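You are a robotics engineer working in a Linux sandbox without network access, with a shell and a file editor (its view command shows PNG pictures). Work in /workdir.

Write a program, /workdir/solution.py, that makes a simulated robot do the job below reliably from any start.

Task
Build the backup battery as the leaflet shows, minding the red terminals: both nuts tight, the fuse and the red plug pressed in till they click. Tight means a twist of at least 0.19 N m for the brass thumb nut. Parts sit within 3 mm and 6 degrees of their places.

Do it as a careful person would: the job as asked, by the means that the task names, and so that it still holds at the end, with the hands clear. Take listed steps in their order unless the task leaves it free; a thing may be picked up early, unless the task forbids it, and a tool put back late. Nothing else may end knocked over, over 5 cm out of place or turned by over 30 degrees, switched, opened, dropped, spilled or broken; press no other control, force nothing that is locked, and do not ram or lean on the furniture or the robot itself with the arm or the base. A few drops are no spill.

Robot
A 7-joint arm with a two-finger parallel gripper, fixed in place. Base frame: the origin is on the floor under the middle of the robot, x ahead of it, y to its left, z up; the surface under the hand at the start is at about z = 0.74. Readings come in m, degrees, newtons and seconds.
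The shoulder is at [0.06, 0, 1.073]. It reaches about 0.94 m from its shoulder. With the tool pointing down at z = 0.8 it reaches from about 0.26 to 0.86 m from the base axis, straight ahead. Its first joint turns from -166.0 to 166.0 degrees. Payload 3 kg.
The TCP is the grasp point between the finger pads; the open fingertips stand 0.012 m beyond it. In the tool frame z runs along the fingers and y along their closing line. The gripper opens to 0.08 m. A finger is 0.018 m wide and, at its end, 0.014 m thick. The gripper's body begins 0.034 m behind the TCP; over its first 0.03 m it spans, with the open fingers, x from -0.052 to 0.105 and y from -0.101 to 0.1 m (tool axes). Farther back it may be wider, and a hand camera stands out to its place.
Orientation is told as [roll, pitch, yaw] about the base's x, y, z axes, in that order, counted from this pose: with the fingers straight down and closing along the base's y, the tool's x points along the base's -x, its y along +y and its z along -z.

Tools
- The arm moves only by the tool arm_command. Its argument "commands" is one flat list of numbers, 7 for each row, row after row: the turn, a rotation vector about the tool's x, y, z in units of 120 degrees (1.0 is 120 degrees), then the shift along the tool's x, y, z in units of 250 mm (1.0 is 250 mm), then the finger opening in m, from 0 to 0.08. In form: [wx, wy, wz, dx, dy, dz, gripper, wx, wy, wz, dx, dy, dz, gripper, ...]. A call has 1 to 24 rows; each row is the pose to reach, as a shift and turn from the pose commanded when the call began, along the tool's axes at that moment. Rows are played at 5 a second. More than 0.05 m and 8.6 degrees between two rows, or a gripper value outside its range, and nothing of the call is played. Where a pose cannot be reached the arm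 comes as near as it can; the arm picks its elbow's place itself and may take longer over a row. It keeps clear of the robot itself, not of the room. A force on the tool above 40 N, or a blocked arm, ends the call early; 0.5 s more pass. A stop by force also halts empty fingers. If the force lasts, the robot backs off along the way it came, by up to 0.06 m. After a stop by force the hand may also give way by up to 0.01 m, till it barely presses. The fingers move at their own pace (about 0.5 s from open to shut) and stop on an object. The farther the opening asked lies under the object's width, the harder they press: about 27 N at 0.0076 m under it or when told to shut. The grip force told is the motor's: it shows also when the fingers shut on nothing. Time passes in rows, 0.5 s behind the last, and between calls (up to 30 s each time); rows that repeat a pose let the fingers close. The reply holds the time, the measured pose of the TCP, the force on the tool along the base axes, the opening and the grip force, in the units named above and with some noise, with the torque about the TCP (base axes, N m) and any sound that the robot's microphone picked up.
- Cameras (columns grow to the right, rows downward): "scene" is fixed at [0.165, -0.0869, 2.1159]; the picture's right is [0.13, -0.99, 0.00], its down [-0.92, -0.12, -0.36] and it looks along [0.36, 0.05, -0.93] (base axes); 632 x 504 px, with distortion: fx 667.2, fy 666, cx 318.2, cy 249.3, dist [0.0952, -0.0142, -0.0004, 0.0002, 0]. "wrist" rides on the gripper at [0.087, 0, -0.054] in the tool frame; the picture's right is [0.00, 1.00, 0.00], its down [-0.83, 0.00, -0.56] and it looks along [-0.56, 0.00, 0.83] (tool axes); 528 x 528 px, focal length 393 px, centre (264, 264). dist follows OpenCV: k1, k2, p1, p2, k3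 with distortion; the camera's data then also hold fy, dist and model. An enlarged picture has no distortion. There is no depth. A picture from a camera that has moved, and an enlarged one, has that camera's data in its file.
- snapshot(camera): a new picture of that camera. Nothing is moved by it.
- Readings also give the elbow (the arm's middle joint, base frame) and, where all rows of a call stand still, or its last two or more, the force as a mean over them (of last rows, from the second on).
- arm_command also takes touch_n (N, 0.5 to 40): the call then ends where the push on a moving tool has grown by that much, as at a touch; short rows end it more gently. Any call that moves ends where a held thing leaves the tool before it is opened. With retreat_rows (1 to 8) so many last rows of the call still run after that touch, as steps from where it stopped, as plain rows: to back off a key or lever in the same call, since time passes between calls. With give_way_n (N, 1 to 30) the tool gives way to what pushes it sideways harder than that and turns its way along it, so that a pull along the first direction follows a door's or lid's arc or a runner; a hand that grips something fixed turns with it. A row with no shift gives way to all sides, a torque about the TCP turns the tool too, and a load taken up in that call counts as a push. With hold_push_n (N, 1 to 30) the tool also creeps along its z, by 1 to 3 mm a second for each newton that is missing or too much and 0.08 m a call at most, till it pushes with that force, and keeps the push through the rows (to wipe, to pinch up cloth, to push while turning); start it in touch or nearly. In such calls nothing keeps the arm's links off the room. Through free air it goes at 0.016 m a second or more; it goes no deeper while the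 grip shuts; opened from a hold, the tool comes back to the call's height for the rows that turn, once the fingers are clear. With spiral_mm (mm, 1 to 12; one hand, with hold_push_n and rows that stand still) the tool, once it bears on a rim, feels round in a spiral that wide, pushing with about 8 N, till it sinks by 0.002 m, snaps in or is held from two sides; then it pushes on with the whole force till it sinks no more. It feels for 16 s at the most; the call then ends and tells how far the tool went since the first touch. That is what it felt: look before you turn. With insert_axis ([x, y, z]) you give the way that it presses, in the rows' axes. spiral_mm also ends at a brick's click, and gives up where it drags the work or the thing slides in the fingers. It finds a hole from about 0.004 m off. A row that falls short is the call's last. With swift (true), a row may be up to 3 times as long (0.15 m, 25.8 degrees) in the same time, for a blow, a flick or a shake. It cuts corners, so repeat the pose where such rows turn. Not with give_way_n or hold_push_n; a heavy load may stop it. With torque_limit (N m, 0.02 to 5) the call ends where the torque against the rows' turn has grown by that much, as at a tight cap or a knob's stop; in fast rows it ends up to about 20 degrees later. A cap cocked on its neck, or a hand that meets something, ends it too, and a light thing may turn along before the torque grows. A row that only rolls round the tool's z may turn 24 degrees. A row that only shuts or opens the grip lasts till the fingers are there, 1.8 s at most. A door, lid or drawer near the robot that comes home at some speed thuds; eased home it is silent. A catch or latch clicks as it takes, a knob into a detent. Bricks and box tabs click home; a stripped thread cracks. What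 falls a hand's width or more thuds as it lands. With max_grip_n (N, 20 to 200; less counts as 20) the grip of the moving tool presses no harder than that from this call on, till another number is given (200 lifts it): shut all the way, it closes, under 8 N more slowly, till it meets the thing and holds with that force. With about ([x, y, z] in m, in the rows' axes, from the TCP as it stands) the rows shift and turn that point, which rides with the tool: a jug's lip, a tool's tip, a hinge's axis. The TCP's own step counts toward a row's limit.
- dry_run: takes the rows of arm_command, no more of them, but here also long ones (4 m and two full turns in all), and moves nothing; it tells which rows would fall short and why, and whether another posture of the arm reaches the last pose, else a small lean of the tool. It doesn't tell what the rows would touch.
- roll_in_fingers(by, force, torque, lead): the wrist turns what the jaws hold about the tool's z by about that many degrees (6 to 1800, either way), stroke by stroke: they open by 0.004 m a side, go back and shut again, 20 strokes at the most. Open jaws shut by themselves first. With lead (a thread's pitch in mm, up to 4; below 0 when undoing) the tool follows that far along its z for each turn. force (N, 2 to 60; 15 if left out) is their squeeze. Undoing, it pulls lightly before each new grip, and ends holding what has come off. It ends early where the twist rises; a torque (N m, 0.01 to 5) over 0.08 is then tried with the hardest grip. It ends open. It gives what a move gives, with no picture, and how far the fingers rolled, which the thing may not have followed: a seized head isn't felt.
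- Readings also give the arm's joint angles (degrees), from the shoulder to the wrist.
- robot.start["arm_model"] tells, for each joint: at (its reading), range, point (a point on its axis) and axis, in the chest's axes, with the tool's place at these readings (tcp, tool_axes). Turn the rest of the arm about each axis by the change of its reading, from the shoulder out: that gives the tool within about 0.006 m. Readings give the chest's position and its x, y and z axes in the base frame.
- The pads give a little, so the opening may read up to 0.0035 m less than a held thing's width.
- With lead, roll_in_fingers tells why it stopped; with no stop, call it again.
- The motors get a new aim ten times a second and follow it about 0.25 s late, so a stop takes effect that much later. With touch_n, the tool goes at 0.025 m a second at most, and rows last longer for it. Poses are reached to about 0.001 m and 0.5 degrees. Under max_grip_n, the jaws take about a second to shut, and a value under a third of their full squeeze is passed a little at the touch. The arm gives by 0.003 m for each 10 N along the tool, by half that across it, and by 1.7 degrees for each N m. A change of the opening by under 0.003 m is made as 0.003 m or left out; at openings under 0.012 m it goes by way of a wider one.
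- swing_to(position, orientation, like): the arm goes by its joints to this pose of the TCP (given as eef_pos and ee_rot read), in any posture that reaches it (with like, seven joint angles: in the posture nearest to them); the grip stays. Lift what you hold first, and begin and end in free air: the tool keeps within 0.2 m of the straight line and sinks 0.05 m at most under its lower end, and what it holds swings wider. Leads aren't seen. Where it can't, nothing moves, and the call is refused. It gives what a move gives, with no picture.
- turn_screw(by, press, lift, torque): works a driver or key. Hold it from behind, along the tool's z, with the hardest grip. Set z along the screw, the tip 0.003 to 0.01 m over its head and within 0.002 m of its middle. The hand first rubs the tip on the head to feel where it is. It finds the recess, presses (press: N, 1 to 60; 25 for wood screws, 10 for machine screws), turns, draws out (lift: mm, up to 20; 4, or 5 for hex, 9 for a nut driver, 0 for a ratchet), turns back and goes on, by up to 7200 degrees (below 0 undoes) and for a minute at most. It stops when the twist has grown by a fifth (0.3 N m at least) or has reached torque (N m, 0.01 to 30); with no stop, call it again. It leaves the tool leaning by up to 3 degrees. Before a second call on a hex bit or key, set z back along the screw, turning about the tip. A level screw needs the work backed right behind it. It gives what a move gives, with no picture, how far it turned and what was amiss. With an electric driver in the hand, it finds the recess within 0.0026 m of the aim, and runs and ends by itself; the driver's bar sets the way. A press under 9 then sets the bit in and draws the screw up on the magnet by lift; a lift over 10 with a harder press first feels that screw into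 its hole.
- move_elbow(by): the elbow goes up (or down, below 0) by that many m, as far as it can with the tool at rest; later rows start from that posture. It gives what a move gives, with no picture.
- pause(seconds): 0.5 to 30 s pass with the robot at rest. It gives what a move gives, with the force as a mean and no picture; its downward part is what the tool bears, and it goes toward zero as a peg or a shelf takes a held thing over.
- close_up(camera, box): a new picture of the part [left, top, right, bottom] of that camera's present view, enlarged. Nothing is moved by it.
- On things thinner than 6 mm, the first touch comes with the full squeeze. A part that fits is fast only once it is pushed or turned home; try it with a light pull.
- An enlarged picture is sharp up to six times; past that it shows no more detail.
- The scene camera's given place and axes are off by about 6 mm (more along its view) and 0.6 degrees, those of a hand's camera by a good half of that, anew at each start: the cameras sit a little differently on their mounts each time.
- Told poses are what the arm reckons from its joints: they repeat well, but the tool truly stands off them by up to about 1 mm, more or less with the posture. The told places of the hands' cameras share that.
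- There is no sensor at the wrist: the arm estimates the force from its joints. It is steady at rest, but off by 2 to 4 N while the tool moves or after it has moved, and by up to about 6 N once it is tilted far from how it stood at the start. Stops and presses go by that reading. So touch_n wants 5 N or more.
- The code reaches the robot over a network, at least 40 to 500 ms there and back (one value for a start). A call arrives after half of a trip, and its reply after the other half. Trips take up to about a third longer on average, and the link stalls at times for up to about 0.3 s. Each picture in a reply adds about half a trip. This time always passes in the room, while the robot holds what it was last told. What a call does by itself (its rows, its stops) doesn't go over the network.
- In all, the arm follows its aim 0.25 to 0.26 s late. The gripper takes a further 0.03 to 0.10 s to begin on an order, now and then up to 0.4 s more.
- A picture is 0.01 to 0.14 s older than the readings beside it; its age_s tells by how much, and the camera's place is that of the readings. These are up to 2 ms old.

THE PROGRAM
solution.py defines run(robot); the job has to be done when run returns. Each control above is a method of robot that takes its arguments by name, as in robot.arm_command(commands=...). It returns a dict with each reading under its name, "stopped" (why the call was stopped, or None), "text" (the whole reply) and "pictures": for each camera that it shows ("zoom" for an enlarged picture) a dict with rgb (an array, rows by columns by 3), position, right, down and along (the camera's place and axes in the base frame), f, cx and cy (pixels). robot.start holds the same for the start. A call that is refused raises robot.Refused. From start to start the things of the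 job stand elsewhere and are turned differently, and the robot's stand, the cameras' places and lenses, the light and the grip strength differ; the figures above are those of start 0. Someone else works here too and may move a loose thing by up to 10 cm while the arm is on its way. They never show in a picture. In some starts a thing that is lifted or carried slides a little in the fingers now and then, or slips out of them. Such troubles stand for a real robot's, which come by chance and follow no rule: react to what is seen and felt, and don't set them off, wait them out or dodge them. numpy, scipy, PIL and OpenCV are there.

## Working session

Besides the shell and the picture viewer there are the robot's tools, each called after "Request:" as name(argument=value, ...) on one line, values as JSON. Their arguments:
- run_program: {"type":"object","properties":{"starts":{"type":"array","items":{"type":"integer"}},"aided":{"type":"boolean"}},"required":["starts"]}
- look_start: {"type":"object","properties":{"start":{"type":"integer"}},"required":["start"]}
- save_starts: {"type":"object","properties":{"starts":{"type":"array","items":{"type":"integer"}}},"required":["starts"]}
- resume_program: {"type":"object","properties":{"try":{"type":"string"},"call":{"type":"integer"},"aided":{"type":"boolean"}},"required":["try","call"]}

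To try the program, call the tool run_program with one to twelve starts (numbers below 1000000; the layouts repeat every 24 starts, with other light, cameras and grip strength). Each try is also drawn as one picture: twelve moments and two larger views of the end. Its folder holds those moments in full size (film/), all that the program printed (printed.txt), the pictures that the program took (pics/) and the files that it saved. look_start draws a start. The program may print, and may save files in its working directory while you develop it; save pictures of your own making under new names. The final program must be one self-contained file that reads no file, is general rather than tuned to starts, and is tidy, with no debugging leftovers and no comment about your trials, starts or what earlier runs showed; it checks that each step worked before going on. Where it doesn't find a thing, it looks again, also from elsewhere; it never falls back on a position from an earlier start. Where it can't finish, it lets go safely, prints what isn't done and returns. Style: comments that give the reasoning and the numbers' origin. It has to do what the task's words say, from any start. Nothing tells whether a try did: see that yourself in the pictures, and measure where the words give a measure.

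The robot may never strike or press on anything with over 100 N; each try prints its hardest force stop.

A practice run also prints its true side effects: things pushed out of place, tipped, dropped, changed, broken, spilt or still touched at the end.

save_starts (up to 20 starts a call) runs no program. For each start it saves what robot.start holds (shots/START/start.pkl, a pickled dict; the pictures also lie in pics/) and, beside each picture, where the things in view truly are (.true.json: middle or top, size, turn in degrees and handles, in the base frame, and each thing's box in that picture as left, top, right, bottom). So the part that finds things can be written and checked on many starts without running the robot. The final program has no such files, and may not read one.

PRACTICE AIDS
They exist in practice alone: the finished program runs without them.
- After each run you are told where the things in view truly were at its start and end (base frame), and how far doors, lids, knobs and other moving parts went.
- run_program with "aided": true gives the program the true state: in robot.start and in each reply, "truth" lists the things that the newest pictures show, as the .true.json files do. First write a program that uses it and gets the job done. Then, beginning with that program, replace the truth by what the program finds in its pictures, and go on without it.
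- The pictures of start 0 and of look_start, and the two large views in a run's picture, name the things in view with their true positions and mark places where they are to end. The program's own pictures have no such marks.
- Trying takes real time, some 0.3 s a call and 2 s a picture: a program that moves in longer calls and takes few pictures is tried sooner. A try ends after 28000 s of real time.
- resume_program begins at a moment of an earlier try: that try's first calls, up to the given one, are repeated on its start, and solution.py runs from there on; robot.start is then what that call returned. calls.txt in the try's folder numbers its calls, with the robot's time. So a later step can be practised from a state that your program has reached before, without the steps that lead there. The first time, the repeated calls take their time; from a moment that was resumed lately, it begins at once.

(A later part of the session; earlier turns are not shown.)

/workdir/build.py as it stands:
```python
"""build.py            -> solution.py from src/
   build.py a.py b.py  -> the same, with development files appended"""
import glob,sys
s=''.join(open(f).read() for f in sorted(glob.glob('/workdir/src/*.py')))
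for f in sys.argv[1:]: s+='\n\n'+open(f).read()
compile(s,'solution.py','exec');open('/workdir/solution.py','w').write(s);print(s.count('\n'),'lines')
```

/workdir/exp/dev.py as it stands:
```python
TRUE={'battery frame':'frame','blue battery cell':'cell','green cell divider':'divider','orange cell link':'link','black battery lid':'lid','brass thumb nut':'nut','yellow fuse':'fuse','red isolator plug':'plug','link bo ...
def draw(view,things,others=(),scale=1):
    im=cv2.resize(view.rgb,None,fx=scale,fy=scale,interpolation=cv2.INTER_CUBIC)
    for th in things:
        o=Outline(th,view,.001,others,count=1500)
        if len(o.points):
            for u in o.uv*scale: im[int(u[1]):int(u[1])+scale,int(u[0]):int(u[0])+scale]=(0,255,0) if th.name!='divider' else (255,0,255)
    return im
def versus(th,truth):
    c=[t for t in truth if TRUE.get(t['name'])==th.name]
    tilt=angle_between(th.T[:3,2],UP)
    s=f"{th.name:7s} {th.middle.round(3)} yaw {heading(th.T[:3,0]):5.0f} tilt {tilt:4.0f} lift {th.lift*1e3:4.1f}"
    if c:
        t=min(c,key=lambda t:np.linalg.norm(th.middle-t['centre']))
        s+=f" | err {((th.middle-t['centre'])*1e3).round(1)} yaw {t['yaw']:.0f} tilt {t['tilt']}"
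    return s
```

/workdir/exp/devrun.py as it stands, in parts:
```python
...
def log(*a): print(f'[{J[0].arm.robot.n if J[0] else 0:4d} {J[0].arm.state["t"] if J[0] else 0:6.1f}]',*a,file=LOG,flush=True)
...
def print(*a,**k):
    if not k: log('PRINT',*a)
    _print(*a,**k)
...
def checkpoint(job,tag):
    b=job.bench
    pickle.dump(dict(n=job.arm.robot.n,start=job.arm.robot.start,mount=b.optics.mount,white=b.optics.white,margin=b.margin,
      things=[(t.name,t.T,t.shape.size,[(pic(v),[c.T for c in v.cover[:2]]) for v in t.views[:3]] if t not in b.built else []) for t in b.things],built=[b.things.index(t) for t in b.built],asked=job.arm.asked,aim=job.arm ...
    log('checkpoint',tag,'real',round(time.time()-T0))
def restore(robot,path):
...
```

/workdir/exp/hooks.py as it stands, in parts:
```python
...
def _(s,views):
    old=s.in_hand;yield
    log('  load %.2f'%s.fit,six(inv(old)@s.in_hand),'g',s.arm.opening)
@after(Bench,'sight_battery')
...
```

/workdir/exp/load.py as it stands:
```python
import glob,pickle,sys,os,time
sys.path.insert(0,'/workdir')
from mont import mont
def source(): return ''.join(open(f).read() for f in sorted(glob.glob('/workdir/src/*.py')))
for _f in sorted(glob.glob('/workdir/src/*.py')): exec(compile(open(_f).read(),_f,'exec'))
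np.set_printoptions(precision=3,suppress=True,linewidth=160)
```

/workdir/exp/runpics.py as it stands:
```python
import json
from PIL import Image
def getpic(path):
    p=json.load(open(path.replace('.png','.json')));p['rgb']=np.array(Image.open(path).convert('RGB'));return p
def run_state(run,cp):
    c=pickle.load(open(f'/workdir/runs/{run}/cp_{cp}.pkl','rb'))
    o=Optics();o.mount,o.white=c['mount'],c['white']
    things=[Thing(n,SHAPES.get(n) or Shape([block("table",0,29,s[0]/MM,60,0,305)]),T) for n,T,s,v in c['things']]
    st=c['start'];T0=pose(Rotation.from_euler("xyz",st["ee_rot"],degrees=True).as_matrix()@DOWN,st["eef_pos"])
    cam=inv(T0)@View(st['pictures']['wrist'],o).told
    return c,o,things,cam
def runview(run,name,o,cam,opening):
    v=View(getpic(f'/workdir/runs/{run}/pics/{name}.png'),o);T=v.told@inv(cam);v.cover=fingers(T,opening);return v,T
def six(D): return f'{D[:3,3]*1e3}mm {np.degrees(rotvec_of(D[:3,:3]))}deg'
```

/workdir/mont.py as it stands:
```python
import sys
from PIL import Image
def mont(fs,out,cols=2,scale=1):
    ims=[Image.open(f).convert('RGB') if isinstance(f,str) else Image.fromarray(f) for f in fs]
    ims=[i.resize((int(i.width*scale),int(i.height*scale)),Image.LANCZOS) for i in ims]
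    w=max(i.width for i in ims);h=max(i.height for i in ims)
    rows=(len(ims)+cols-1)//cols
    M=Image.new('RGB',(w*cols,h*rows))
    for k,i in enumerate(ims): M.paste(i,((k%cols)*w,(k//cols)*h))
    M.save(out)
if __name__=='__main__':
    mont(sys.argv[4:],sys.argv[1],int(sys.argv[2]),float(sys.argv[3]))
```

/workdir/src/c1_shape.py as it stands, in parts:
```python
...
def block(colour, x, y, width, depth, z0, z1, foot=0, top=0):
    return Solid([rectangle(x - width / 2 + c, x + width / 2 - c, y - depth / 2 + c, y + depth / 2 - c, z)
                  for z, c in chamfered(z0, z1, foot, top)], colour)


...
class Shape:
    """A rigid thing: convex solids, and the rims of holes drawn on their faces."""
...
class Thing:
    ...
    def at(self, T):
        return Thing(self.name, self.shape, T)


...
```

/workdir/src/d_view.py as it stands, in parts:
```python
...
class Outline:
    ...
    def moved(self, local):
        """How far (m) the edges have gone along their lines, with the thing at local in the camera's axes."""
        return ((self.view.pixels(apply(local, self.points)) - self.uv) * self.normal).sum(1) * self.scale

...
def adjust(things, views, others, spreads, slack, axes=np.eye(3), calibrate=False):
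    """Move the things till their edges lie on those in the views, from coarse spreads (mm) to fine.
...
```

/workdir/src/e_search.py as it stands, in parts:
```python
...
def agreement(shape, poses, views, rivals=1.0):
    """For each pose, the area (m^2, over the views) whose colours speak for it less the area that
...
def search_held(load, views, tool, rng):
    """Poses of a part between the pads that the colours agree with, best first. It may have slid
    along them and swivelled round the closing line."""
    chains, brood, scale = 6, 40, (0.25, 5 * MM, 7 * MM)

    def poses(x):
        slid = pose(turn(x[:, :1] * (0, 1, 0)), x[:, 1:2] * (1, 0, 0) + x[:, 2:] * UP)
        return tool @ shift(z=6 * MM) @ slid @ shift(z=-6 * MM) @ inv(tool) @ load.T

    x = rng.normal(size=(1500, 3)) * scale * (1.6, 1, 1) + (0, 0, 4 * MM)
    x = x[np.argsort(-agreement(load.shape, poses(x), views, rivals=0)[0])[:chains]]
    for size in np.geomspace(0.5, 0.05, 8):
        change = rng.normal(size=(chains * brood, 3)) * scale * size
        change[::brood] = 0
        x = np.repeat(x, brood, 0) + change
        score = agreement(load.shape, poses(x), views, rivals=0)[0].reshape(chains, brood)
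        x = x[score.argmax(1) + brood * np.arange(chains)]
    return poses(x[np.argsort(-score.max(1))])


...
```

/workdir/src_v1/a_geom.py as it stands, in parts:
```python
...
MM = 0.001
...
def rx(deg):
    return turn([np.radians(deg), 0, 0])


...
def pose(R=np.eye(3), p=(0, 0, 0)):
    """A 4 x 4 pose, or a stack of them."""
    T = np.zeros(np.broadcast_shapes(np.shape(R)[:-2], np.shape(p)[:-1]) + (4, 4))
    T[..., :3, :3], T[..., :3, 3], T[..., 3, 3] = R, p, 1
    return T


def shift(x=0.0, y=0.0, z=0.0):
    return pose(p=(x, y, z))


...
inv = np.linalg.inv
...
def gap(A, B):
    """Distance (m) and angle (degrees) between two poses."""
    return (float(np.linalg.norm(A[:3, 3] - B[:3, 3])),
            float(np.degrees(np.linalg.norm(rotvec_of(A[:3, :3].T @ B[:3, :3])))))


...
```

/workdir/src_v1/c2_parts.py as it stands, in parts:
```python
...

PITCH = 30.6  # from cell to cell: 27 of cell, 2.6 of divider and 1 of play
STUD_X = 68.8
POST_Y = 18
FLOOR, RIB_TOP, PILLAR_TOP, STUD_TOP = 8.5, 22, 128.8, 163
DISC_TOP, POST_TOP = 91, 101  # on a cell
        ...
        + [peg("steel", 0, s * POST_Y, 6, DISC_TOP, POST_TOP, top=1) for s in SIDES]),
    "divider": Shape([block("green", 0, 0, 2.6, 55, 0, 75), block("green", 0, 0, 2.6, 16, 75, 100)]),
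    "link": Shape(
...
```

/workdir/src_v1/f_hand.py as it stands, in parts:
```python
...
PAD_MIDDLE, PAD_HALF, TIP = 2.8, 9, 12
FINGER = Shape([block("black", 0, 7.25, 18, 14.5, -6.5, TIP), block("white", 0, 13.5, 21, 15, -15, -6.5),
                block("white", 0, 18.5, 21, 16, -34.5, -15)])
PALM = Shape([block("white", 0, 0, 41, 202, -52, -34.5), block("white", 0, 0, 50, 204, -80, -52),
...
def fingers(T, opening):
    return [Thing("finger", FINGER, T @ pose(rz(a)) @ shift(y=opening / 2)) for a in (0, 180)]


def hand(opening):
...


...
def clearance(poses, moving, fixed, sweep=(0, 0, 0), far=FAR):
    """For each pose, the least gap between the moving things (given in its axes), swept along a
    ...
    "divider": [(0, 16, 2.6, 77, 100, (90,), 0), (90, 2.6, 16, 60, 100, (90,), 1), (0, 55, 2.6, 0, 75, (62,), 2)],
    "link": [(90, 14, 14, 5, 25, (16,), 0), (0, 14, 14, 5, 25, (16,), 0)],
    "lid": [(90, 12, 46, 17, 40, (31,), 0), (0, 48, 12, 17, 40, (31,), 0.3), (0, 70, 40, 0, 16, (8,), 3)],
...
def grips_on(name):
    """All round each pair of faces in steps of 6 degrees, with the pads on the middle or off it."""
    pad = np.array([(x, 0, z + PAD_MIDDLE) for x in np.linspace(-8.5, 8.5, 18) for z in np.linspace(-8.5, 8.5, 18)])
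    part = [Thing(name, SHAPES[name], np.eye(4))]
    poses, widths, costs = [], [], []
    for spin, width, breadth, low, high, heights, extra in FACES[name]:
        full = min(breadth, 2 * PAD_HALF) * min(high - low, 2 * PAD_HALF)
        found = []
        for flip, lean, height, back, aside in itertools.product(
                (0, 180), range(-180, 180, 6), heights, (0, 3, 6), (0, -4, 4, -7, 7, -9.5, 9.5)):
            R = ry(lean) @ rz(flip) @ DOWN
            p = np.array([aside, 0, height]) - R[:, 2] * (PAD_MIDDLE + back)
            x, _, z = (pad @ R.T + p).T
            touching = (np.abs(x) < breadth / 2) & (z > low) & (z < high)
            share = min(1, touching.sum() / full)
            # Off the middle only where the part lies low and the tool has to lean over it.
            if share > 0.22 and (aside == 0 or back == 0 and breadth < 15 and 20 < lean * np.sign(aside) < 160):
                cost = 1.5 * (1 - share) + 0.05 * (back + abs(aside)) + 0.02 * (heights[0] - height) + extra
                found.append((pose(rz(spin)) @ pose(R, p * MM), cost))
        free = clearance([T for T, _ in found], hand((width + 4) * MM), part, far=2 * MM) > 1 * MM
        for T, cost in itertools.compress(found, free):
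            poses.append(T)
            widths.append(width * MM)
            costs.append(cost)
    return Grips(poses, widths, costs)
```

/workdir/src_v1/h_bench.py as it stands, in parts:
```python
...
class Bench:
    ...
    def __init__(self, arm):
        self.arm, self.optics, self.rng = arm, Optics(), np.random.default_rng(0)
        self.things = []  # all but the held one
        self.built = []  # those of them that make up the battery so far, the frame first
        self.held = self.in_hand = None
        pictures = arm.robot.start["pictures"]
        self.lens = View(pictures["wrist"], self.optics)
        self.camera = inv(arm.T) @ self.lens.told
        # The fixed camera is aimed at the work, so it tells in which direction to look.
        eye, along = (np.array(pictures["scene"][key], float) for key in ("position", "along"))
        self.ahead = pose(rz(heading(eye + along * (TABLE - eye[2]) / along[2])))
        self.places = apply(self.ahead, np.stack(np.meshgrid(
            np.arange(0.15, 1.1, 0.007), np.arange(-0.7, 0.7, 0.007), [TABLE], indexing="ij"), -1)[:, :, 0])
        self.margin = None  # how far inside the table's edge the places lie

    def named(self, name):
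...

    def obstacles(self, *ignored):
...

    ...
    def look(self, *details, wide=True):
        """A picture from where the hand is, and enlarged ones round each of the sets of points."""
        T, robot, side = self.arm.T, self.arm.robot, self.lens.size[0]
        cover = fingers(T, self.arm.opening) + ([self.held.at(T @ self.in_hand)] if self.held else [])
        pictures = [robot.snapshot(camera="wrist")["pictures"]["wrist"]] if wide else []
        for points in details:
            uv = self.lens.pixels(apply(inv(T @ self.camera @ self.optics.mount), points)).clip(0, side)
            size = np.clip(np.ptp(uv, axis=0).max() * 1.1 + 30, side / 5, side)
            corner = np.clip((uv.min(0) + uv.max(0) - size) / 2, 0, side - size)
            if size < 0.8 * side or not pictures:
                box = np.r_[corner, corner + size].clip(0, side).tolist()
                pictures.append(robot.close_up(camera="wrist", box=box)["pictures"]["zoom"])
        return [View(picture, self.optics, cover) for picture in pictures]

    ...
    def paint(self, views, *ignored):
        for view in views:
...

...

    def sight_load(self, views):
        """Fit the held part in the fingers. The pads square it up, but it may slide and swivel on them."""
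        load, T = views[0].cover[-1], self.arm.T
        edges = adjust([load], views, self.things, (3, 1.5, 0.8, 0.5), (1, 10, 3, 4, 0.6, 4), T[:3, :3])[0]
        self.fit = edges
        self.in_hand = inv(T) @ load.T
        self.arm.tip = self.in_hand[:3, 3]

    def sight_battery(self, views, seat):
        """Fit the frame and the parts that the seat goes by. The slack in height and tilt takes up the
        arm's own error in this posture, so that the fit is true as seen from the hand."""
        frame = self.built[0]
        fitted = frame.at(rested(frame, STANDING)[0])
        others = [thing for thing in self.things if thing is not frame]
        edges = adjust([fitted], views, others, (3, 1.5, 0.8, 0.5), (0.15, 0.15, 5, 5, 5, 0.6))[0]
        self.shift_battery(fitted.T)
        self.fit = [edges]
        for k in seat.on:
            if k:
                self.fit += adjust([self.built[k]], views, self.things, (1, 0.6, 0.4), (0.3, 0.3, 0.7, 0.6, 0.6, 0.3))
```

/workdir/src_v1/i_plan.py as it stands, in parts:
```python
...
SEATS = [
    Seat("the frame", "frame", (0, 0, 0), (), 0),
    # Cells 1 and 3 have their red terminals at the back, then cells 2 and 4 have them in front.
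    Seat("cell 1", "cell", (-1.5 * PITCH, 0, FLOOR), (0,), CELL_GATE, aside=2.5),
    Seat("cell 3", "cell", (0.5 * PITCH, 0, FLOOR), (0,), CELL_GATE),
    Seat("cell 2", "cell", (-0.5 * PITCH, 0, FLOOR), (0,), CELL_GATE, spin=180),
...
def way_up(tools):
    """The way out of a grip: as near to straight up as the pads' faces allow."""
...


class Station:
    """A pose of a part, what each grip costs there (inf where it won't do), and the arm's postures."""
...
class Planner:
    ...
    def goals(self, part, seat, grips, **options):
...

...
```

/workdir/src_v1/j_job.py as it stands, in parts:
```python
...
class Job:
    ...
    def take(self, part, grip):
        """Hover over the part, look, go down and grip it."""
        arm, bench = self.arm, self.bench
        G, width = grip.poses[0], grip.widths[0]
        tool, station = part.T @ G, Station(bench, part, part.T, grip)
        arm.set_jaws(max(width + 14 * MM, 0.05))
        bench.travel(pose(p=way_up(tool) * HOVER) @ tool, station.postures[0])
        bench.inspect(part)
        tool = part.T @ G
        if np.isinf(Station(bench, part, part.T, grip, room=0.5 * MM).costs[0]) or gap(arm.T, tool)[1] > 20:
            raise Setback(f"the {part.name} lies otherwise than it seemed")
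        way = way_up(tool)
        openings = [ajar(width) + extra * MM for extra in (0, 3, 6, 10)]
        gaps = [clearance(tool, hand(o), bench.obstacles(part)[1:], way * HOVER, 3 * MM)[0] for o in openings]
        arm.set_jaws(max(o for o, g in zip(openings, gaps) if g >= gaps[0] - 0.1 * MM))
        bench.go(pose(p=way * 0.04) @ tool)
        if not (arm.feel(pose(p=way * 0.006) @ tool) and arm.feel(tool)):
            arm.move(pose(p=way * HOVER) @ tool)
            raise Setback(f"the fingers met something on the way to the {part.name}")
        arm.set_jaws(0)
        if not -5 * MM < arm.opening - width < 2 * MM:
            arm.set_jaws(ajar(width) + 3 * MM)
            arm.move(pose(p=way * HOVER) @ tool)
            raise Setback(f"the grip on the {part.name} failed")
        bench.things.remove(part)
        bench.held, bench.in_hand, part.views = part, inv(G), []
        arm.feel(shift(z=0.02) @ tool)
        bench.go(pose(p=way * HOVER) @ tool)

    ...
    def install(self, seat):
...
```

```bash
cd /workdir && python3 - <<'EOF'
p='src/c2_parts.py';s=open(p).read()
s=s.replace('block("green", 0, 0, 2.6, 55, 0, 75), block("green", 0, 0, 2.6, 16, 75, 100)','block("green", 0, 0, 2.5, 55, 0, 73.4), block("green", 0, 0, 2.5, 16, 73.4, 100)')
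s=s.replace("27 of cell, 2.6 of divider and 1 of play","27 of cell and a gap of 3.6 for the divider")
open(p,'w').write(s)
p='src/e_search.py';s=open(p).read()
s=s.replace('''    x = rng.normal(size=(1500, 3)) * scale * (1.6, 1, 1) + (0, 0, 4 * MM)
    x = x[np.argsort(-agreement(load.shape, poses(x), views, rivals=0)[0])[:chains]]''','''    low, high = (-1, -12 * MM, -8 * MM), (1, 12 * MM, 20 * MM)  # farther, and the pads would have lost it
    x = (rng.normal(size=(1500, 3)) * scale * (1.6, 1, 1) + (0, 0, 4 * MM)).clip(low, high)
    x = x[np.argsort(-agreement(load.shape, poses(x), views)[0])[:chains]]''')
s=s.replace('''        x = np.repeat(x, brood, 0) + change
        score = agreement(load.shape, poses(x), views, rivals=0)[0]''','''        x = (np.repeat(x, brood, 0) + change).clip(low, high)
        score = agreement(load.shape, poses(x), views)[0]''')
open(p,'w').write(s)
p='src/h_bench.py';s=open(p).read()
s=s.replace('''        cover = fingers(T, self.arm.opening) + ([self.held.at(T @ self.in_hand)] if self.held else [])
''','''        cover = fingers(T, self.arm.opening)
''')
a=s.index('    def sight_load');b=s.index('    def sight_battery')
s=s[:a]+'''    def sight_load(self, views):
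        """Fit the held part in the fingers. The pads square it up, but it may slide and swivel on them:
        unless it shows as well as before and in the same place, it is sought from other poses too."""
        T = self.arm.T
        load = self.held.at(T @ self.in_hand)

        def fit(start):
            trial = load.at(start)
            return adjust([trial], views, self.things, (3, 1.5, 0.8, 0.5), (2, 10, 3, 6, 1, 6), T[:3, :3])[0], trial.T

        self.paint(views)
        fits = [fit(load.T)]
        if fits[0][0] < 0.93 * self.load_edges or gap(fits[0][1], load.T)[0] > 1.2 * MM:
            fits += [fit(shift(z=-drop * MM) @ load.T) for drop in (4, 8, 12, 16)]
            fits += [fit(start) for start in search_held(load, views, T, self.rng)[:3]]
        self.load_edges, load.T = max(fits, key=lambda result: result[0])
        self.in_hand = inv(T) @ load.T
        self.arm.tip = self.in_hand[:3, 3]
        for view in views:
            view.cover.append(load)

'''+s[b:]
s=s.replace("        self.held = self.in_hand = None\n","        self.held = self.in_hand = None\n        self.load_edges = 1.0  # the share of the held part's edges that were last found\n")
open(p,'w').write(s)
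p='src/j_job.py';s=open(p).read()
s=s.replace("bench.held, bench.in_hand, part.views = part, inv(G), []","bench.held, bench.in_hand, bench.load_edges, part.views = part, inv(G), 1.0, []")
open(p,'w').write(s)
p='exp/hooks.py';s=open(p).read()
s=s.replace("log('  load %.2f'%s.fit","log('  load %.2f'%s.load_edges")
open(p,'w').write(s)
EOF
cat > tmp/x.py <<'EOF'
def run(robot):
    job=restore(robot,'/workdir/runs/011_start0/cp_4.pkl')
    try:
        for k,seat in list(enumerate(SEATS))[len(job.bench.built):12]:
            if not job.install(seat): break
            checkpoint(job,k)
    except Exception: log(traceback.format_exc())
EOF
python3 build.py exp/devrun.py exp/hooks.py tmp/x.py
```

```text
1725 lines
```

Request:
resume_program(try="011_start0", call=170)

```text
start 0: the program ran to its end; ended at 411 s after 132 calls; force stops 0; side effects: none; picture: runs/013_start0/film.png
truly, at the start (base frame, m): battery frame middle [0.643, -0.114, 0.821], turned -88.0 degrees; blue battery cell middle [0.621, 0.326, 0.79], turned -75.0 degrees; blue battery cell middle [0.581, 0.108, 0.79], turned 83.0 degrees; blue battery cell middle [0.762, 0.168, 0.79], turned -168.0 degrees; blue battery cell middle [0.578, 0.268, 0.79], turned 90.0 degrees; green cell divider middle [0.669, 0.164, 0.796], turned -85.0 degrees; orange cell link middle [0.48, -0.413, 0.753], turned -170.0 degrees; green cell divider middle [0.673, 0.121, 0.796], turned -85.0 degrees; orange cell link middle [0.74, -0.192, 0.753], turned -6.0 degrees; green cell divider middle [0.676, 0.084, 0.796], turned -85.0 degrees; orange cell link middle [0.756, -0.143, 0.753], turned -152.0 degrees; black battery lid middle [0.878, -0.243, 0.764], turned -4.0 degrees; brass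 thumb nut middle [0.59, 0.016, 0.748], turned -86.0 degrees; brass thumb nut middle [0.556, -0.122, 0.748], turned -64.0 degrees; yellow fuse middle [0.641, 0.019, 0.744], turned -65.0 degrees; red isolator plug middle [0.461, -0.355, 0.749], turned 105.0 degrees
truly, at the end (base frame, m): battery frame middle [0.643, -0.114, 0.821], turned -88.0 degrees; blue battery cell middle [0.643, -0.099, 0.799], turned 92.0 degrees; blue battery cell middle [0.645, -0.16, 0.799], turned 92.0 degrees; blue battery cell middle [0.644, -0.129, 0.799], turned -88.0 degrees; blue battery cell middle [0.641, -0.069, 0.799], turned -88.0 degrees; green cell divider middle [0.645, -0.144, 0.813], turned -88.0 degrees; orange cell link middle [0.661, -0.113, 0.853], turned 93.0 degrees; green cell divider middle [0.643, -0.114, 0.813], turned 92.0 degrees; orange cell link middle [0.74, -0.192, 0.753], turned -6.0 degrees; green cell divider middle [0.642, -0.084, 0.813], turned 92.0 degrees; orange cell link middle [0.756, -0.143, 0.753], turned -152.0 degrees; black battery lid middle [0.878, -0.243, 0.764], turned -4.0 degrees; brass thumb nut middle [0.59, 0.016, 0.748], turned -86.0 degrees; brass thumb nut middle [0.556, -0.122, 0.748], turned -64.0 degrees; yellow fuse middle [0.641, 0.019, 0.744], turned -65.0 degrees; red isolator plug middle [0.461, -0.355, 0.749], turned 105.0 degrees
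the left front link: no grip will do
the left front link: no grip will do
the left front link: no grip will do
the left front link: no grip will do
the left front link: no grip will do
the left front link: no grip will do
the left front link: no grip will do
the left front link: no grip will do
```

```bash
cd /workdir && cut -c1-170 runs/013_start0/log.txt; R=runs/013_start0; python3 mont.py tmp/m.jpg 2 1 $(ls $R/v*_bat.jpg | tail -n 6)
```

```text
[ 171  235.9] plan the left divider cost 1.2 at [0.68 0.08 0.8 ] w 16.0 tcp [ 0.29  0.   92.78] lean 6>6 seat 1.0s
[ 177  243.4]   inspect [0.89 0.65] [ 0.29 -0.32  0.19]mm [-0.1   1.34  0.04]deg lift 6.1 tilt 1
[ 189  262.0]   load 0.89 [-0.58 -0.59 -0.65]mm [ 0.04 -0.16  0.04]deg g 0.0161
[ 189  262.0]   battery [0.52 0.48 0.51] [ 0.1  -0.66  0.83]mm [ 0.   -0.    0.06]deg
[ 192  266.2]   load 0.86 [-0.31 -0.12  0.74]mm [-0.01 -0.03  0.01]deg g 0.0161
[ 192  266.2]   battery [0.59 0.37 0.41] [-0.16  0.06 -0.35]mm [-0.    0.   -0.01]deg
[ 202  278.3]   battery [0.62 0.46 0.54] [ 0.26  0.1  -0.45]mm [ 0.   -0.   -0.18]deg
[ 202  278.3] VERIFY the left divider 0.67 [-0.2   0.46  0.88]mm [ 0.09 -0.21  0.12]deg
[ 202  278.3] checkpoint 5 real 46
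[ 202  278.3] plan the middle divider cost 1.1 at [0.67 0.12 0.8 ] w 16.0 tcp [ 0.   0.  92.8] lean 0>0 seat 0.7s
[ 207  286.9]   inspect [0.84 0.79] [ 0.27 -0.22  0.83]mm [-0.09 -1.83 -0.01]deg lift 6.7 tilt 2
[ 219  305.2]   load 0.87 [-1.31  0.03 -0.79]mm [ 0.15  0.28 -0.1 ]deg g 0.0161
[ 219  305.2]   battery [0.57 0.48 0.52] [ 0.15  0.4  -0.52]mm [-0.    0.   -0.04]deg
[ 222  309.5]   load 0.87 [-0.16 -0.52  0.14]mm [-0.08 -0.08  0.06]deg g 0.0161
[ 222  309.5]   battery [0.54 0.45 0.37] [-0.17 -0.37  0.47]mm [ 0.    0.   -0.05]deg
[ 234  323.4]   battery [0.63 0.48 0.58] [ 0.25  0.11 -0.28]mm [-0.    0.    0.02]deg
[ 234  323.4] VERIFY the middle divider 0.71 [-0.01  0.01  0.83]mm [ 0.18 -0.29  0.09]deg
[ 234  323.4] checkpoint 6 real 88
[ 234  323.4] plan the right divider cost 0.9 at [0.67 0.16 0.8 ] w 16.0 tcp [ 0.29  0.   92.78] lean 6>6 seat 0.5s
[ 239  331.8]   inspect [0.94 0.67] [ 0.29 -0.04  0.36]mm [-0.08  1.29 -0.01]deg lift 6.3 tilt 1
[ 251  349.4]   load 0.85 [ 0.14  0.44 -1.12]mm [ 0.03  0.07 -0.12]deg g 0.0161
[ 251  349.4]   battery [0.57 0.5  0.52] [-0.05  0.18  0.26]mm [-0.   -0.   -0.01]deg
[ 254  353.8]   load 0.85 [-0.35 -0.24  0.71]mm [-0.09  0.   -0.  ]deg g 0.0161
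[ 254  353.8]   battery [0.52 0.28 0.52] [ 0.06 -0.04 -0.19]mm [ 0.   -0.   -0.02]deg
[ 266  367.8]   battery [0.6  0.55 0.54] [ 0.    0.26 -0.07]mm [0.   0.   0.01]deg
[ 266  367.8] VERIFY the right divider 0.73 [-0.17 -0.66  0.94]mm [ 0.02 -0.22  0.04]deg
[ 266  367.8] checkpoint 7 real 130
[ 266  367.8] plan the rear link cost 2.0 at [ 0.48 -0.41  0.75] w 14.0 tcp [ 0.    1.83 24.61] lean 12>12 seat 0.6s
[ 271  373.9]   inspect [0.82 0.68] [0.29 0.1  0.  ]mm [-0.    0.    0.17]deg lift 0.0 tilt 0
[ 283  391.7]   load 0.86 [-0.2  -0.14 -0.39]mm [ 0.08  0.16 -0.33]deg g 0.0133
[ 283  391.7]   battery [0.56 0.53 0.54] [ 0.19 -0.27  0.36]mm [-0.    0.    0.11]deg
[ 286  395.5]   load 0.82 [-0.02 -0.35  0.52]mm [-0.16 -0.09 -0.43]deg g 0.0133
[ 286  395.5]   battery [0.65 0.54 0.54] [ 0.06 -0.26 -0.18]mm [-0.   -0.   -0.02]deg
[ 302  410.5]   battery [0.55 0.45 0.45] [-0.21  0.15  0.4 ]mm [-0.   -0.    0.14]deg
[ 302  410.5] VERIFY the rear link 0.67 [-0.03 -0.03 -0.67]mm [0.27 0.06 0.55]deg
[ 302  410.5] checkpoint 8 real 163
[ 302  410.5] PRINT the left front link: no grip will do
[ 302  410.5] PRINT the left front link: no grip will do
[ 302  410.5] PRINT the left front link: no grip will do
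[ 302  410.5] PRINT the left front link: no grip will do
[ 302  410.5] PRINT the left front link: no grip will do
[ 302  410.5] PRINT the left front link: no grip will do
[ 302  410.5] PRINT the left front link: no grip will do
[ 302  410.5] PRINT the left front link: no grip will do
```

View /workdir/tmp/m.jpg

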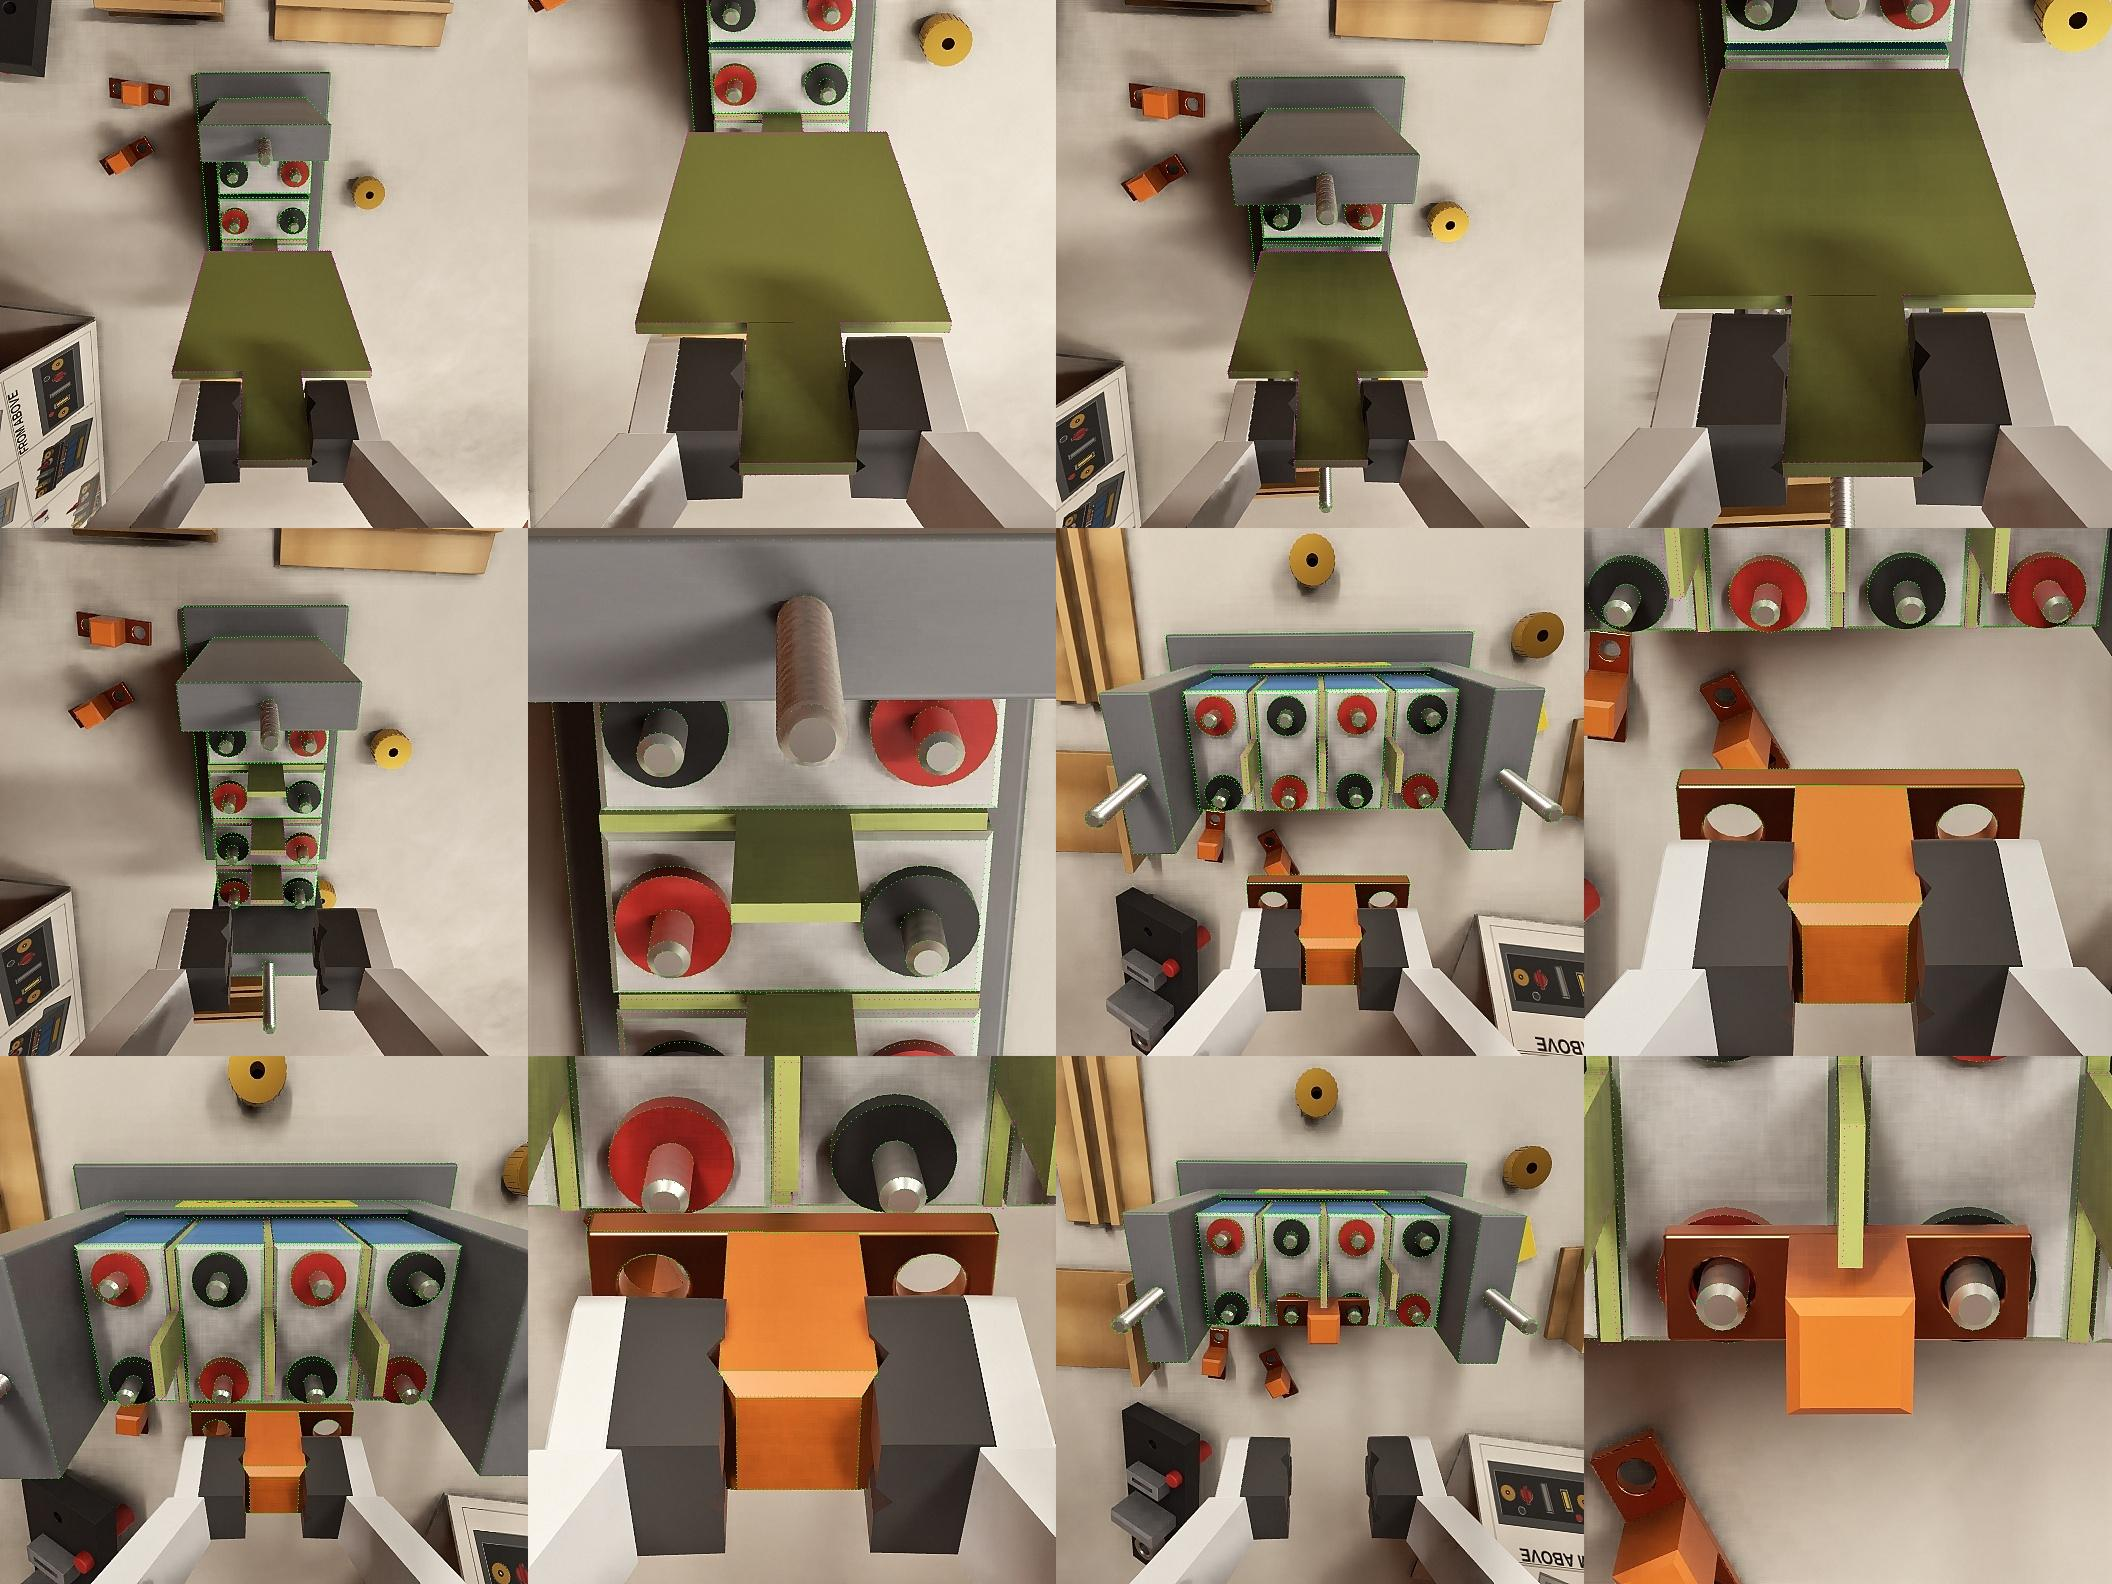

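```bash
cd /workdir && sed -i 's/FLOOR, RIB_TOP, PILLAR_TOP, STUD_TOP = 8.5, 22, 128.8, 163/FLOOR, RIB_TOP, PILLAR_TOP, STUD_TOP = 8.5, 23, 128.8, 163/' src/c2_parts.py && cat >> exp/runpics.py <<'EOF'
class FakeRobot:
    Refused=RuntimeError
    def __init__(s,start): s.start=start
def offline_job(run,cp):
    c,o,things,cam=run_state(run,cp)
    job=Job(FakeRobot(c['start']));b=job.bench;b.optics.mount,b.optics.white,b.margin=o.mount,o.white,c['margin']
    b.things=things;b.built=[things[k] for k in c['built']]
    return job
EOF
cat > tmp/t.py <<'EOF'
exec(open('/workdir/exp/load.py').read());exec(open('/workdir/exp/dev.py').read());exec(open('/workdir/exp/runpics.py').read())
job=offline_job('013_start0',8);b=job.bench;P=job.planner
seat=SEATS[9];g=P.grips['link'];parts=[p for p in b.named('link') if p not in b.built]
for p in parts:
    s=Station(b,p,p.T,g);print(p.middle,np.isfinite(s.costs).sum(),s.costs.min())
for s in P.goals(parts[0],seat,g):
    print('goal',np.isfinite(s.costs).sum(),s.costs.min())
    tools=s.T@g.poses;k=np.nonzero(tools[:,2,2]<-.15)[0]
    for parts_,nm in ((hand(.019),'all'),(hand(.019)[:2],'fingers'),(hand(.019)[2:],'palm')):
      gaps=clearance(tools[k],parts_,b.obstacles(parts[0]),way_up(tools[k])*s.rise,7*MM);j=np.argsort(-gaps)[:3];print(nm,gaps[j]*1e3,[(tools[k[i],:3,2]@b.built[0].T[:3,:3]).round(2) for i in j])
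    gaps=clearance(tools[k],hand(.019),b.obstacles(parts[0]),way_up(tools[k])*s.rise,7*MM)
    for i in np.argsort(-gaps)[:8]:
        T=tools[k[i]];print(round(gaps[i]*1e3,1),(inv(b.built[0].T)@T)[:3,3]*1e3,(T[:3,2]@b.built[0].T[:3,:3]).round(2),(T[:3,1]@b.built[0].T[:3,:3]).round(2),{t.name:round(clearance(T,hand(.019),[t],way_up(T)*s.rise,7*MM)[0]*1e3,1) for t in b.built[:1]+b.built[5:6]})
EOF
python3 tmp/t.py
```

```text
[ 0.756 -0.143  0.753] 7 1.642533737978203
[ 0.74  -0.192  0.753] 8 0.017777851475510725
goal 0 inf
all [ 0.329  0.329 -0.903] [array([ 0.  ,  0.21, -0.98]), array([ 0.  ,  0.21, -0.98]), array([ 0.  ,  0.31, -0.95])]
fingers [2.626 2.626 1.667] [array([-0.,  0., -1.]), array([-0.,  0., -1.]), array([-0.  ,  0.11, -0.99])]
palm [7. 7. 7.] [array([ 0.  ,  0.98, -0.21]), array([ 0.  ,  0.98, -0.21]), array([ 0.  ,  0.98, -0.21])]
0.3 [-30.361 -19.541 124.954] [ 0.    0.21 -0.98] [ 1. -0. -0.] {'frame': np.float64(0.3), 'divider': np.float64(7.0)}
0.3 [-30.361 -19.541 124.954] [ 0.    0.21 -0.98] [-1.  0.  0.] {'frame': np.float64(0.3), 'divider': np.float64(7.0)}
-0.9 [-30.364 -20.43  124.715] [ 0.    0.31 -0.95] [-1.  0.  0.] {'frame': np.float64(-0.9), 'divider': np.float64(7.0)}
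-0.9 [-30.364 -20.43  124.715] [ 0.    0.31 -0.95] [ 1. -0. -0.] {'frame': np.float64(-0.9), 'divider': np.float64(7.0)}
-0.9 [-30.367 -21.29  124.384] [ 0.    0.41 -0.91] [-1.  0.  0.] {'frame': np.float64(-0.9), 'divider': np.float64(7.0)}
-0.9 [-30.367 -21.29  124.384] [ 0.    0.41 -0.91] [ 1. -0. -0.] {'frame': np.float64(-0.9), 'divider': np.float64(7.0)}
-0.9 [-30.37  -22.11  123.965] [ 0.    0.5  -0.87] [-1.  0.  0.] {'frame': np.float64(-0.9), 'divider': np.float64(7.0)}
-0.9 [-30.37  -22.11  123.965] [ 0.    0.5  -0.87] [ 1. -0. -0.] {'frame': np.float64(-0.9), 'divider': np.float64(7.0)}
goal 0 inf
all [ 0.329  0.329 -0.903] [array([ 0.  ,  0.21, -0.98]), array([ 0.  ,  0.21, -0.98]), array([ 0.  ,  0.31, -0.95])]
fingers [2.626 2.626 1.667] [array([-0.,  0., -1.]), array([-0.,  0., -1.]), array([-0.  ,  0.11, -0.99])]
palm [7. 7. 7.] [array([ 0.  ,  0.31, -0.95]), array([ 0.  ,  0.67, -0.74]), array([ 0.  ,  0.67, -0.74])]
0.3 [-30.361 -19.541 124.954] [ 0.    0.21 -0.98] [ 1. -0. -0.] {'frame': np.float64(0.3), 'divider': np.float64(7.0)}
0.3 [-30.361 -19.541 124.954] [ 0.    0.21 -0.98] [-1.  0.  0.] {'frame': np.float64(0.3), 'divider': np.float64(7.0)}
-0.9 [-30.364 -20.43  124.715] [ 0.    0.31 -0.95] [ 1. -0. -0.] {'frame': np.float64(-0.9), 'divider': np.float64(7.0)}
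-0.9 [-30.364 -20.43  124.715] [ 0.    0.31 -0.95] [-1.  0.  0.] {'frame': np.float64(-0.9), 'divider': np.float64(7.0)}
-0.9 [-30.367 -21.29  124.384] [ 0.    0.41 -0.91] [ 1. -0. -0.] {'frame': np.float64(-0.9), 'divider': np.float64(7.0)}
-0.9 [-30.367 -21.29  124.384] [ 0.    0.41 -0.91] [-1.  0.  0.] {'frame': np.float64(-0.9), 'divider': np.float64(7.0)}
-0.9 [-30.37  -22.11  123.965] [ 0.    0.5  -0.87] [ 1. -0. -0.] {'frame': np.float64(-0.9), 'divider': np.float64(7.0)}
-0.9 [-30.37  -22.11  123.965] [ 0.    0.5  -0.87] [-1.  0.  0.] {'frame': np.float64(-0.9), 'divider': np.float64(7.0)}
```

```bash
cd /workdir && python3 - <<'EOF'
p='src/f_hand.py';s=open(p).read()
s=s.replace('''FINGER = Shape([block("black", 0, 7.25, 18, 14.5, -6.5, TIP), block("white", 0, 13.5, 21, 15, -15, -6.5),
                block("white", 0, 18.5, 21, 16, -34.5, -15)])''','''FINGER = Shape([block("black", 0, 7.25, 18, 14.5, -6.5, TIP), block("white", 0, 18.5, 21, 16, -34.5, -23.5),
                block("white", 0, -4.5, 21, 9, -20, 0).moved(pose(rx(32), (0, 15.5 * MM, -6.5 * MM)))])''')
open(p,'w').write(s)
EOF
cat > tmp/t2.py <<'EOF'
exec(open('/workdir/exp/load.py').read());exec(open('/workdir/exp/dev.py').read());exec(open('/workdir/exp/runpics.py').read())
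c,o,things,cam=run_state('013_start0',8)
print(FINGER.solids[2].corners*1e3)
fs=sorted(glob.glob('runs/013_start0/pics/*wrist.png'));print(fs[-1])
ims=[]
for f,g in ((fs[-1],.019),(fs[-2],.0133)):
    v,T=runview('013_start0',os.path.basename(f)[:-4],o,cam,g);cov=v.cover;v.cover=[]
    ims.append(draw(v,cov,[],2))
cv2.imwrite('tmp/m.jpg',np.hstack(ims)[560:,:,::-1])
EOF
python3 tmp/t2.py; python3 tmp/t.py | grep -A1 goal
```

```text
[[-10.5    18.466 -28.23 ]
 [ 10.5    18.466 -28.23 ]
 [ 10.5    26.098 -23.461]
 [-10.5    26.098 -23.461]
 [-10.5     7.868 -11.269]
 [ 10.5     7.868 -11.269]
 [ 10.5    15.5    -6.5  ]
 [-10.5    15.5    -6.5  ]]
runs/013_start0/pics/342_wrist.png
goal 4 1.1679248545738747
all [1.816 1.816 1.303] [array([ 0.  ,  0.21, -0.98]), array([ 0.  ,  0.21, -0.98]), array([ 0.  ,  0.31, -0.95])]
--
goal 4 1.1679248545738747
all [1.816 1.816 1.303] [array([ 0.  ,  0.21, -0.98]), array([ 0.  ,  0.21, -0.98]), array([ 0.  ,  0.31, -0.95])]
```

View /workdir/tmp/m.jpg

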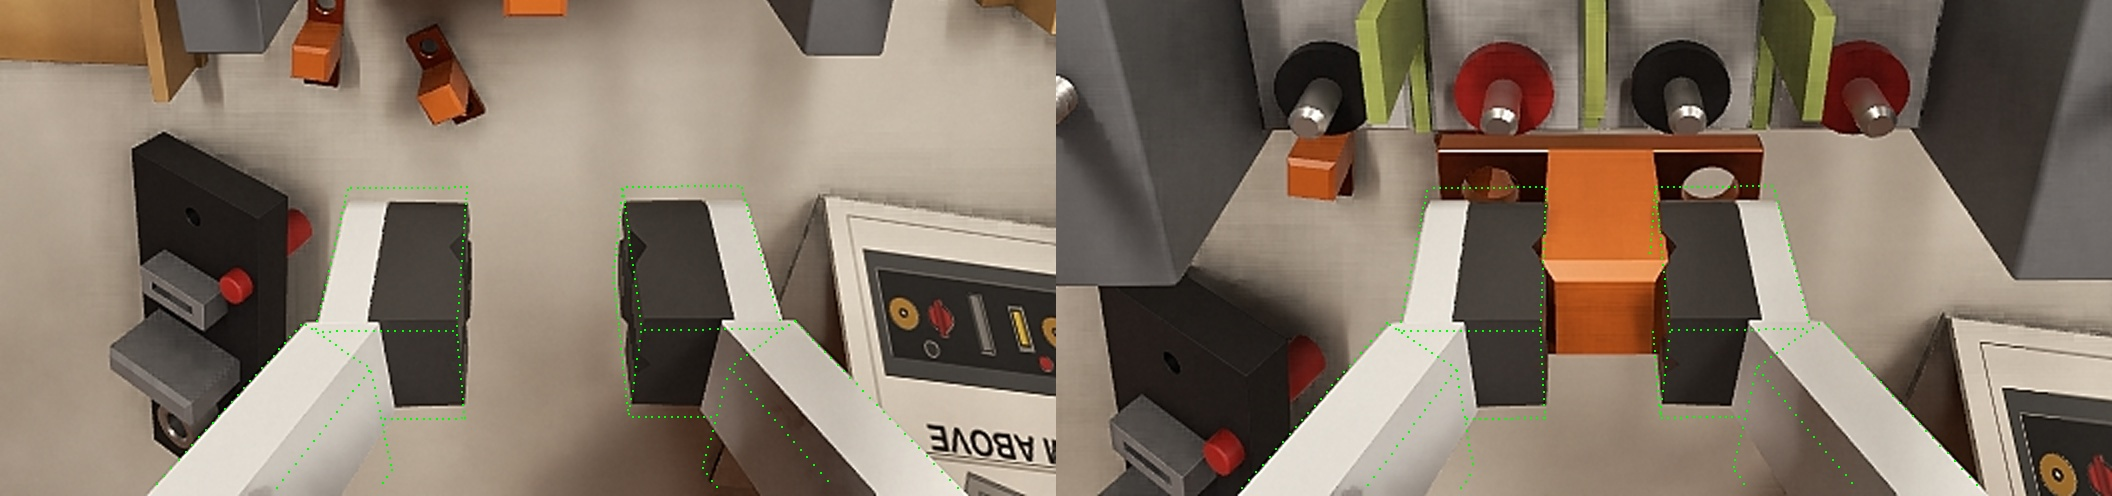

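```bash
cd /workdir && python3 - <<'EOF'
p='src/f_hand.py';s=open(p).read()
s=s.replace('''"link": [(90, 14, 14, 5, 25, (16,), 0), (0, 14, 14, 5, 25, (16,), 0)],''','''"link": [(90, 14, 14, 5, 25, (16, 18), 0), (0, 14, 14, 5, 25, (16,), 0)],''')
s=s.replace('''            # Off the middle only where the part lies low and the tool has to lean over it.
            if share > 0.22 and (aside == 0 or back == 0 and breadth < 15 and 20 < lean * np.sign(aside) < 160):
                cost = 1.5 * (1 - share) + 0.05 * (back + abs(aside)) + 0.02 * (heights[0] - height) + extra''','''            # Off the middle only where the part lies low and the tool has to lean over it, and for
            # the links, whose seats are close to the studs.
            low_lying = back == 0 and breadth < 15 and 20 < lean * np.sign(aside) < 160
            if share > 0.22 and (aside == 0 or low_lying or name == "link" and abs(aside) == 4 and abs(lean) < 20):
                cost = 1.5 * (1 - share) + 0.05 * (back + abs(aside)) + 0.02 * abs(heights[0] - height) + extra''')
open(p,'w').write(s)
EOF
python3 tmp/t.py | head -n 15; sed -i 's#runs/011_start0/cp_4.pkl#runs/013_start0/cp_8.pkl#' tmp/x.py; python3 build.py exp/devrun.py exp/hooks.py tmp/x.py; tail -n 2 runs/013_start0/calls.txt
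```

```text
[ 0.756 -0.143  0.753] 22 1.2181668566412653
[ 0.74  -0.192  0.753] 21 6.05821355996951e-13
goal 36 0.30540527553022023
all [4.604 4.604 4.441] [array([ 0.  ,  0.21, -0.98]), array([ 0.  ,  0.21, -0.98]), array([ 0.  ,  0.31, -0.95])]
fingers [4.651 4.651 4.626] [array([-0.  ,  0.11, -0.99]), array([-0.  ,  0.11, -0.99]), array([-0.,  0., -1.])]
palm [7. 7. 7.] [array([ 0.  ,  0.5 , -0.87]), array([ 0.  ,  0.41, -0.91]), array([ 0.  ,  0.5 , -0.87])]
4.6 [-30.374 -23.543 126.95 ] [ 0.    0.21 -0.98] [-1.  0.  0.] {'frame': np.float64(5.4), 'divider': np.float64(7.0)}
4.6 [-30.374 -23.543 126.95 ] [ 0.    0.21 -0.98] [ 1. -0. -0.] {'frame': np.float64(5.4), 'divider': np.float64(7.0)}
4.4 [-30.377 -24.432 126.711] [ 0.    0.31 -0.95] [ 1. -0. -0.] {'frame': np.float64(5.0), 'divider': np.float64(7.0)}
4.4 [-30.377 -24.432 126.711] [ 0.    0.31 -0.95] [-1.  0.  0.] {'frame': np.float64(5.0), 'divider': np.float64(7.0)}
3.3 [-30.36  -19.543 126.954] [ 0.    0.21 -0.98] [-1.  0.  0.] {'frame': np.float64(3.3), 'divider': np.float64(7.0)}
3.3 [-30.36  -19.543 126.954] [ 0.    0.21 -0.98] [ 1. -0. -0.] {'frame': np.float64(3.3), 'divider': np.float64(7.0)}
3.2 [-30.363 -20.432 126.715] [ 0.    0.31 -0.95] [ 1. -0. -0.] {'frame': np.float64(4.3), 'divider': np.float64(7.0)}
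3.2 [-30.363 -20.432 126.715] [ 0.    0.31 -0.95] [-1.  0.  0.] {'frame': np.float64(4.3), 'divider': np.float64(7.0)}
goal 36 0.30540527553022023
1727 lines
301 410.7 s snapshot
302 410.9 s close_up
```

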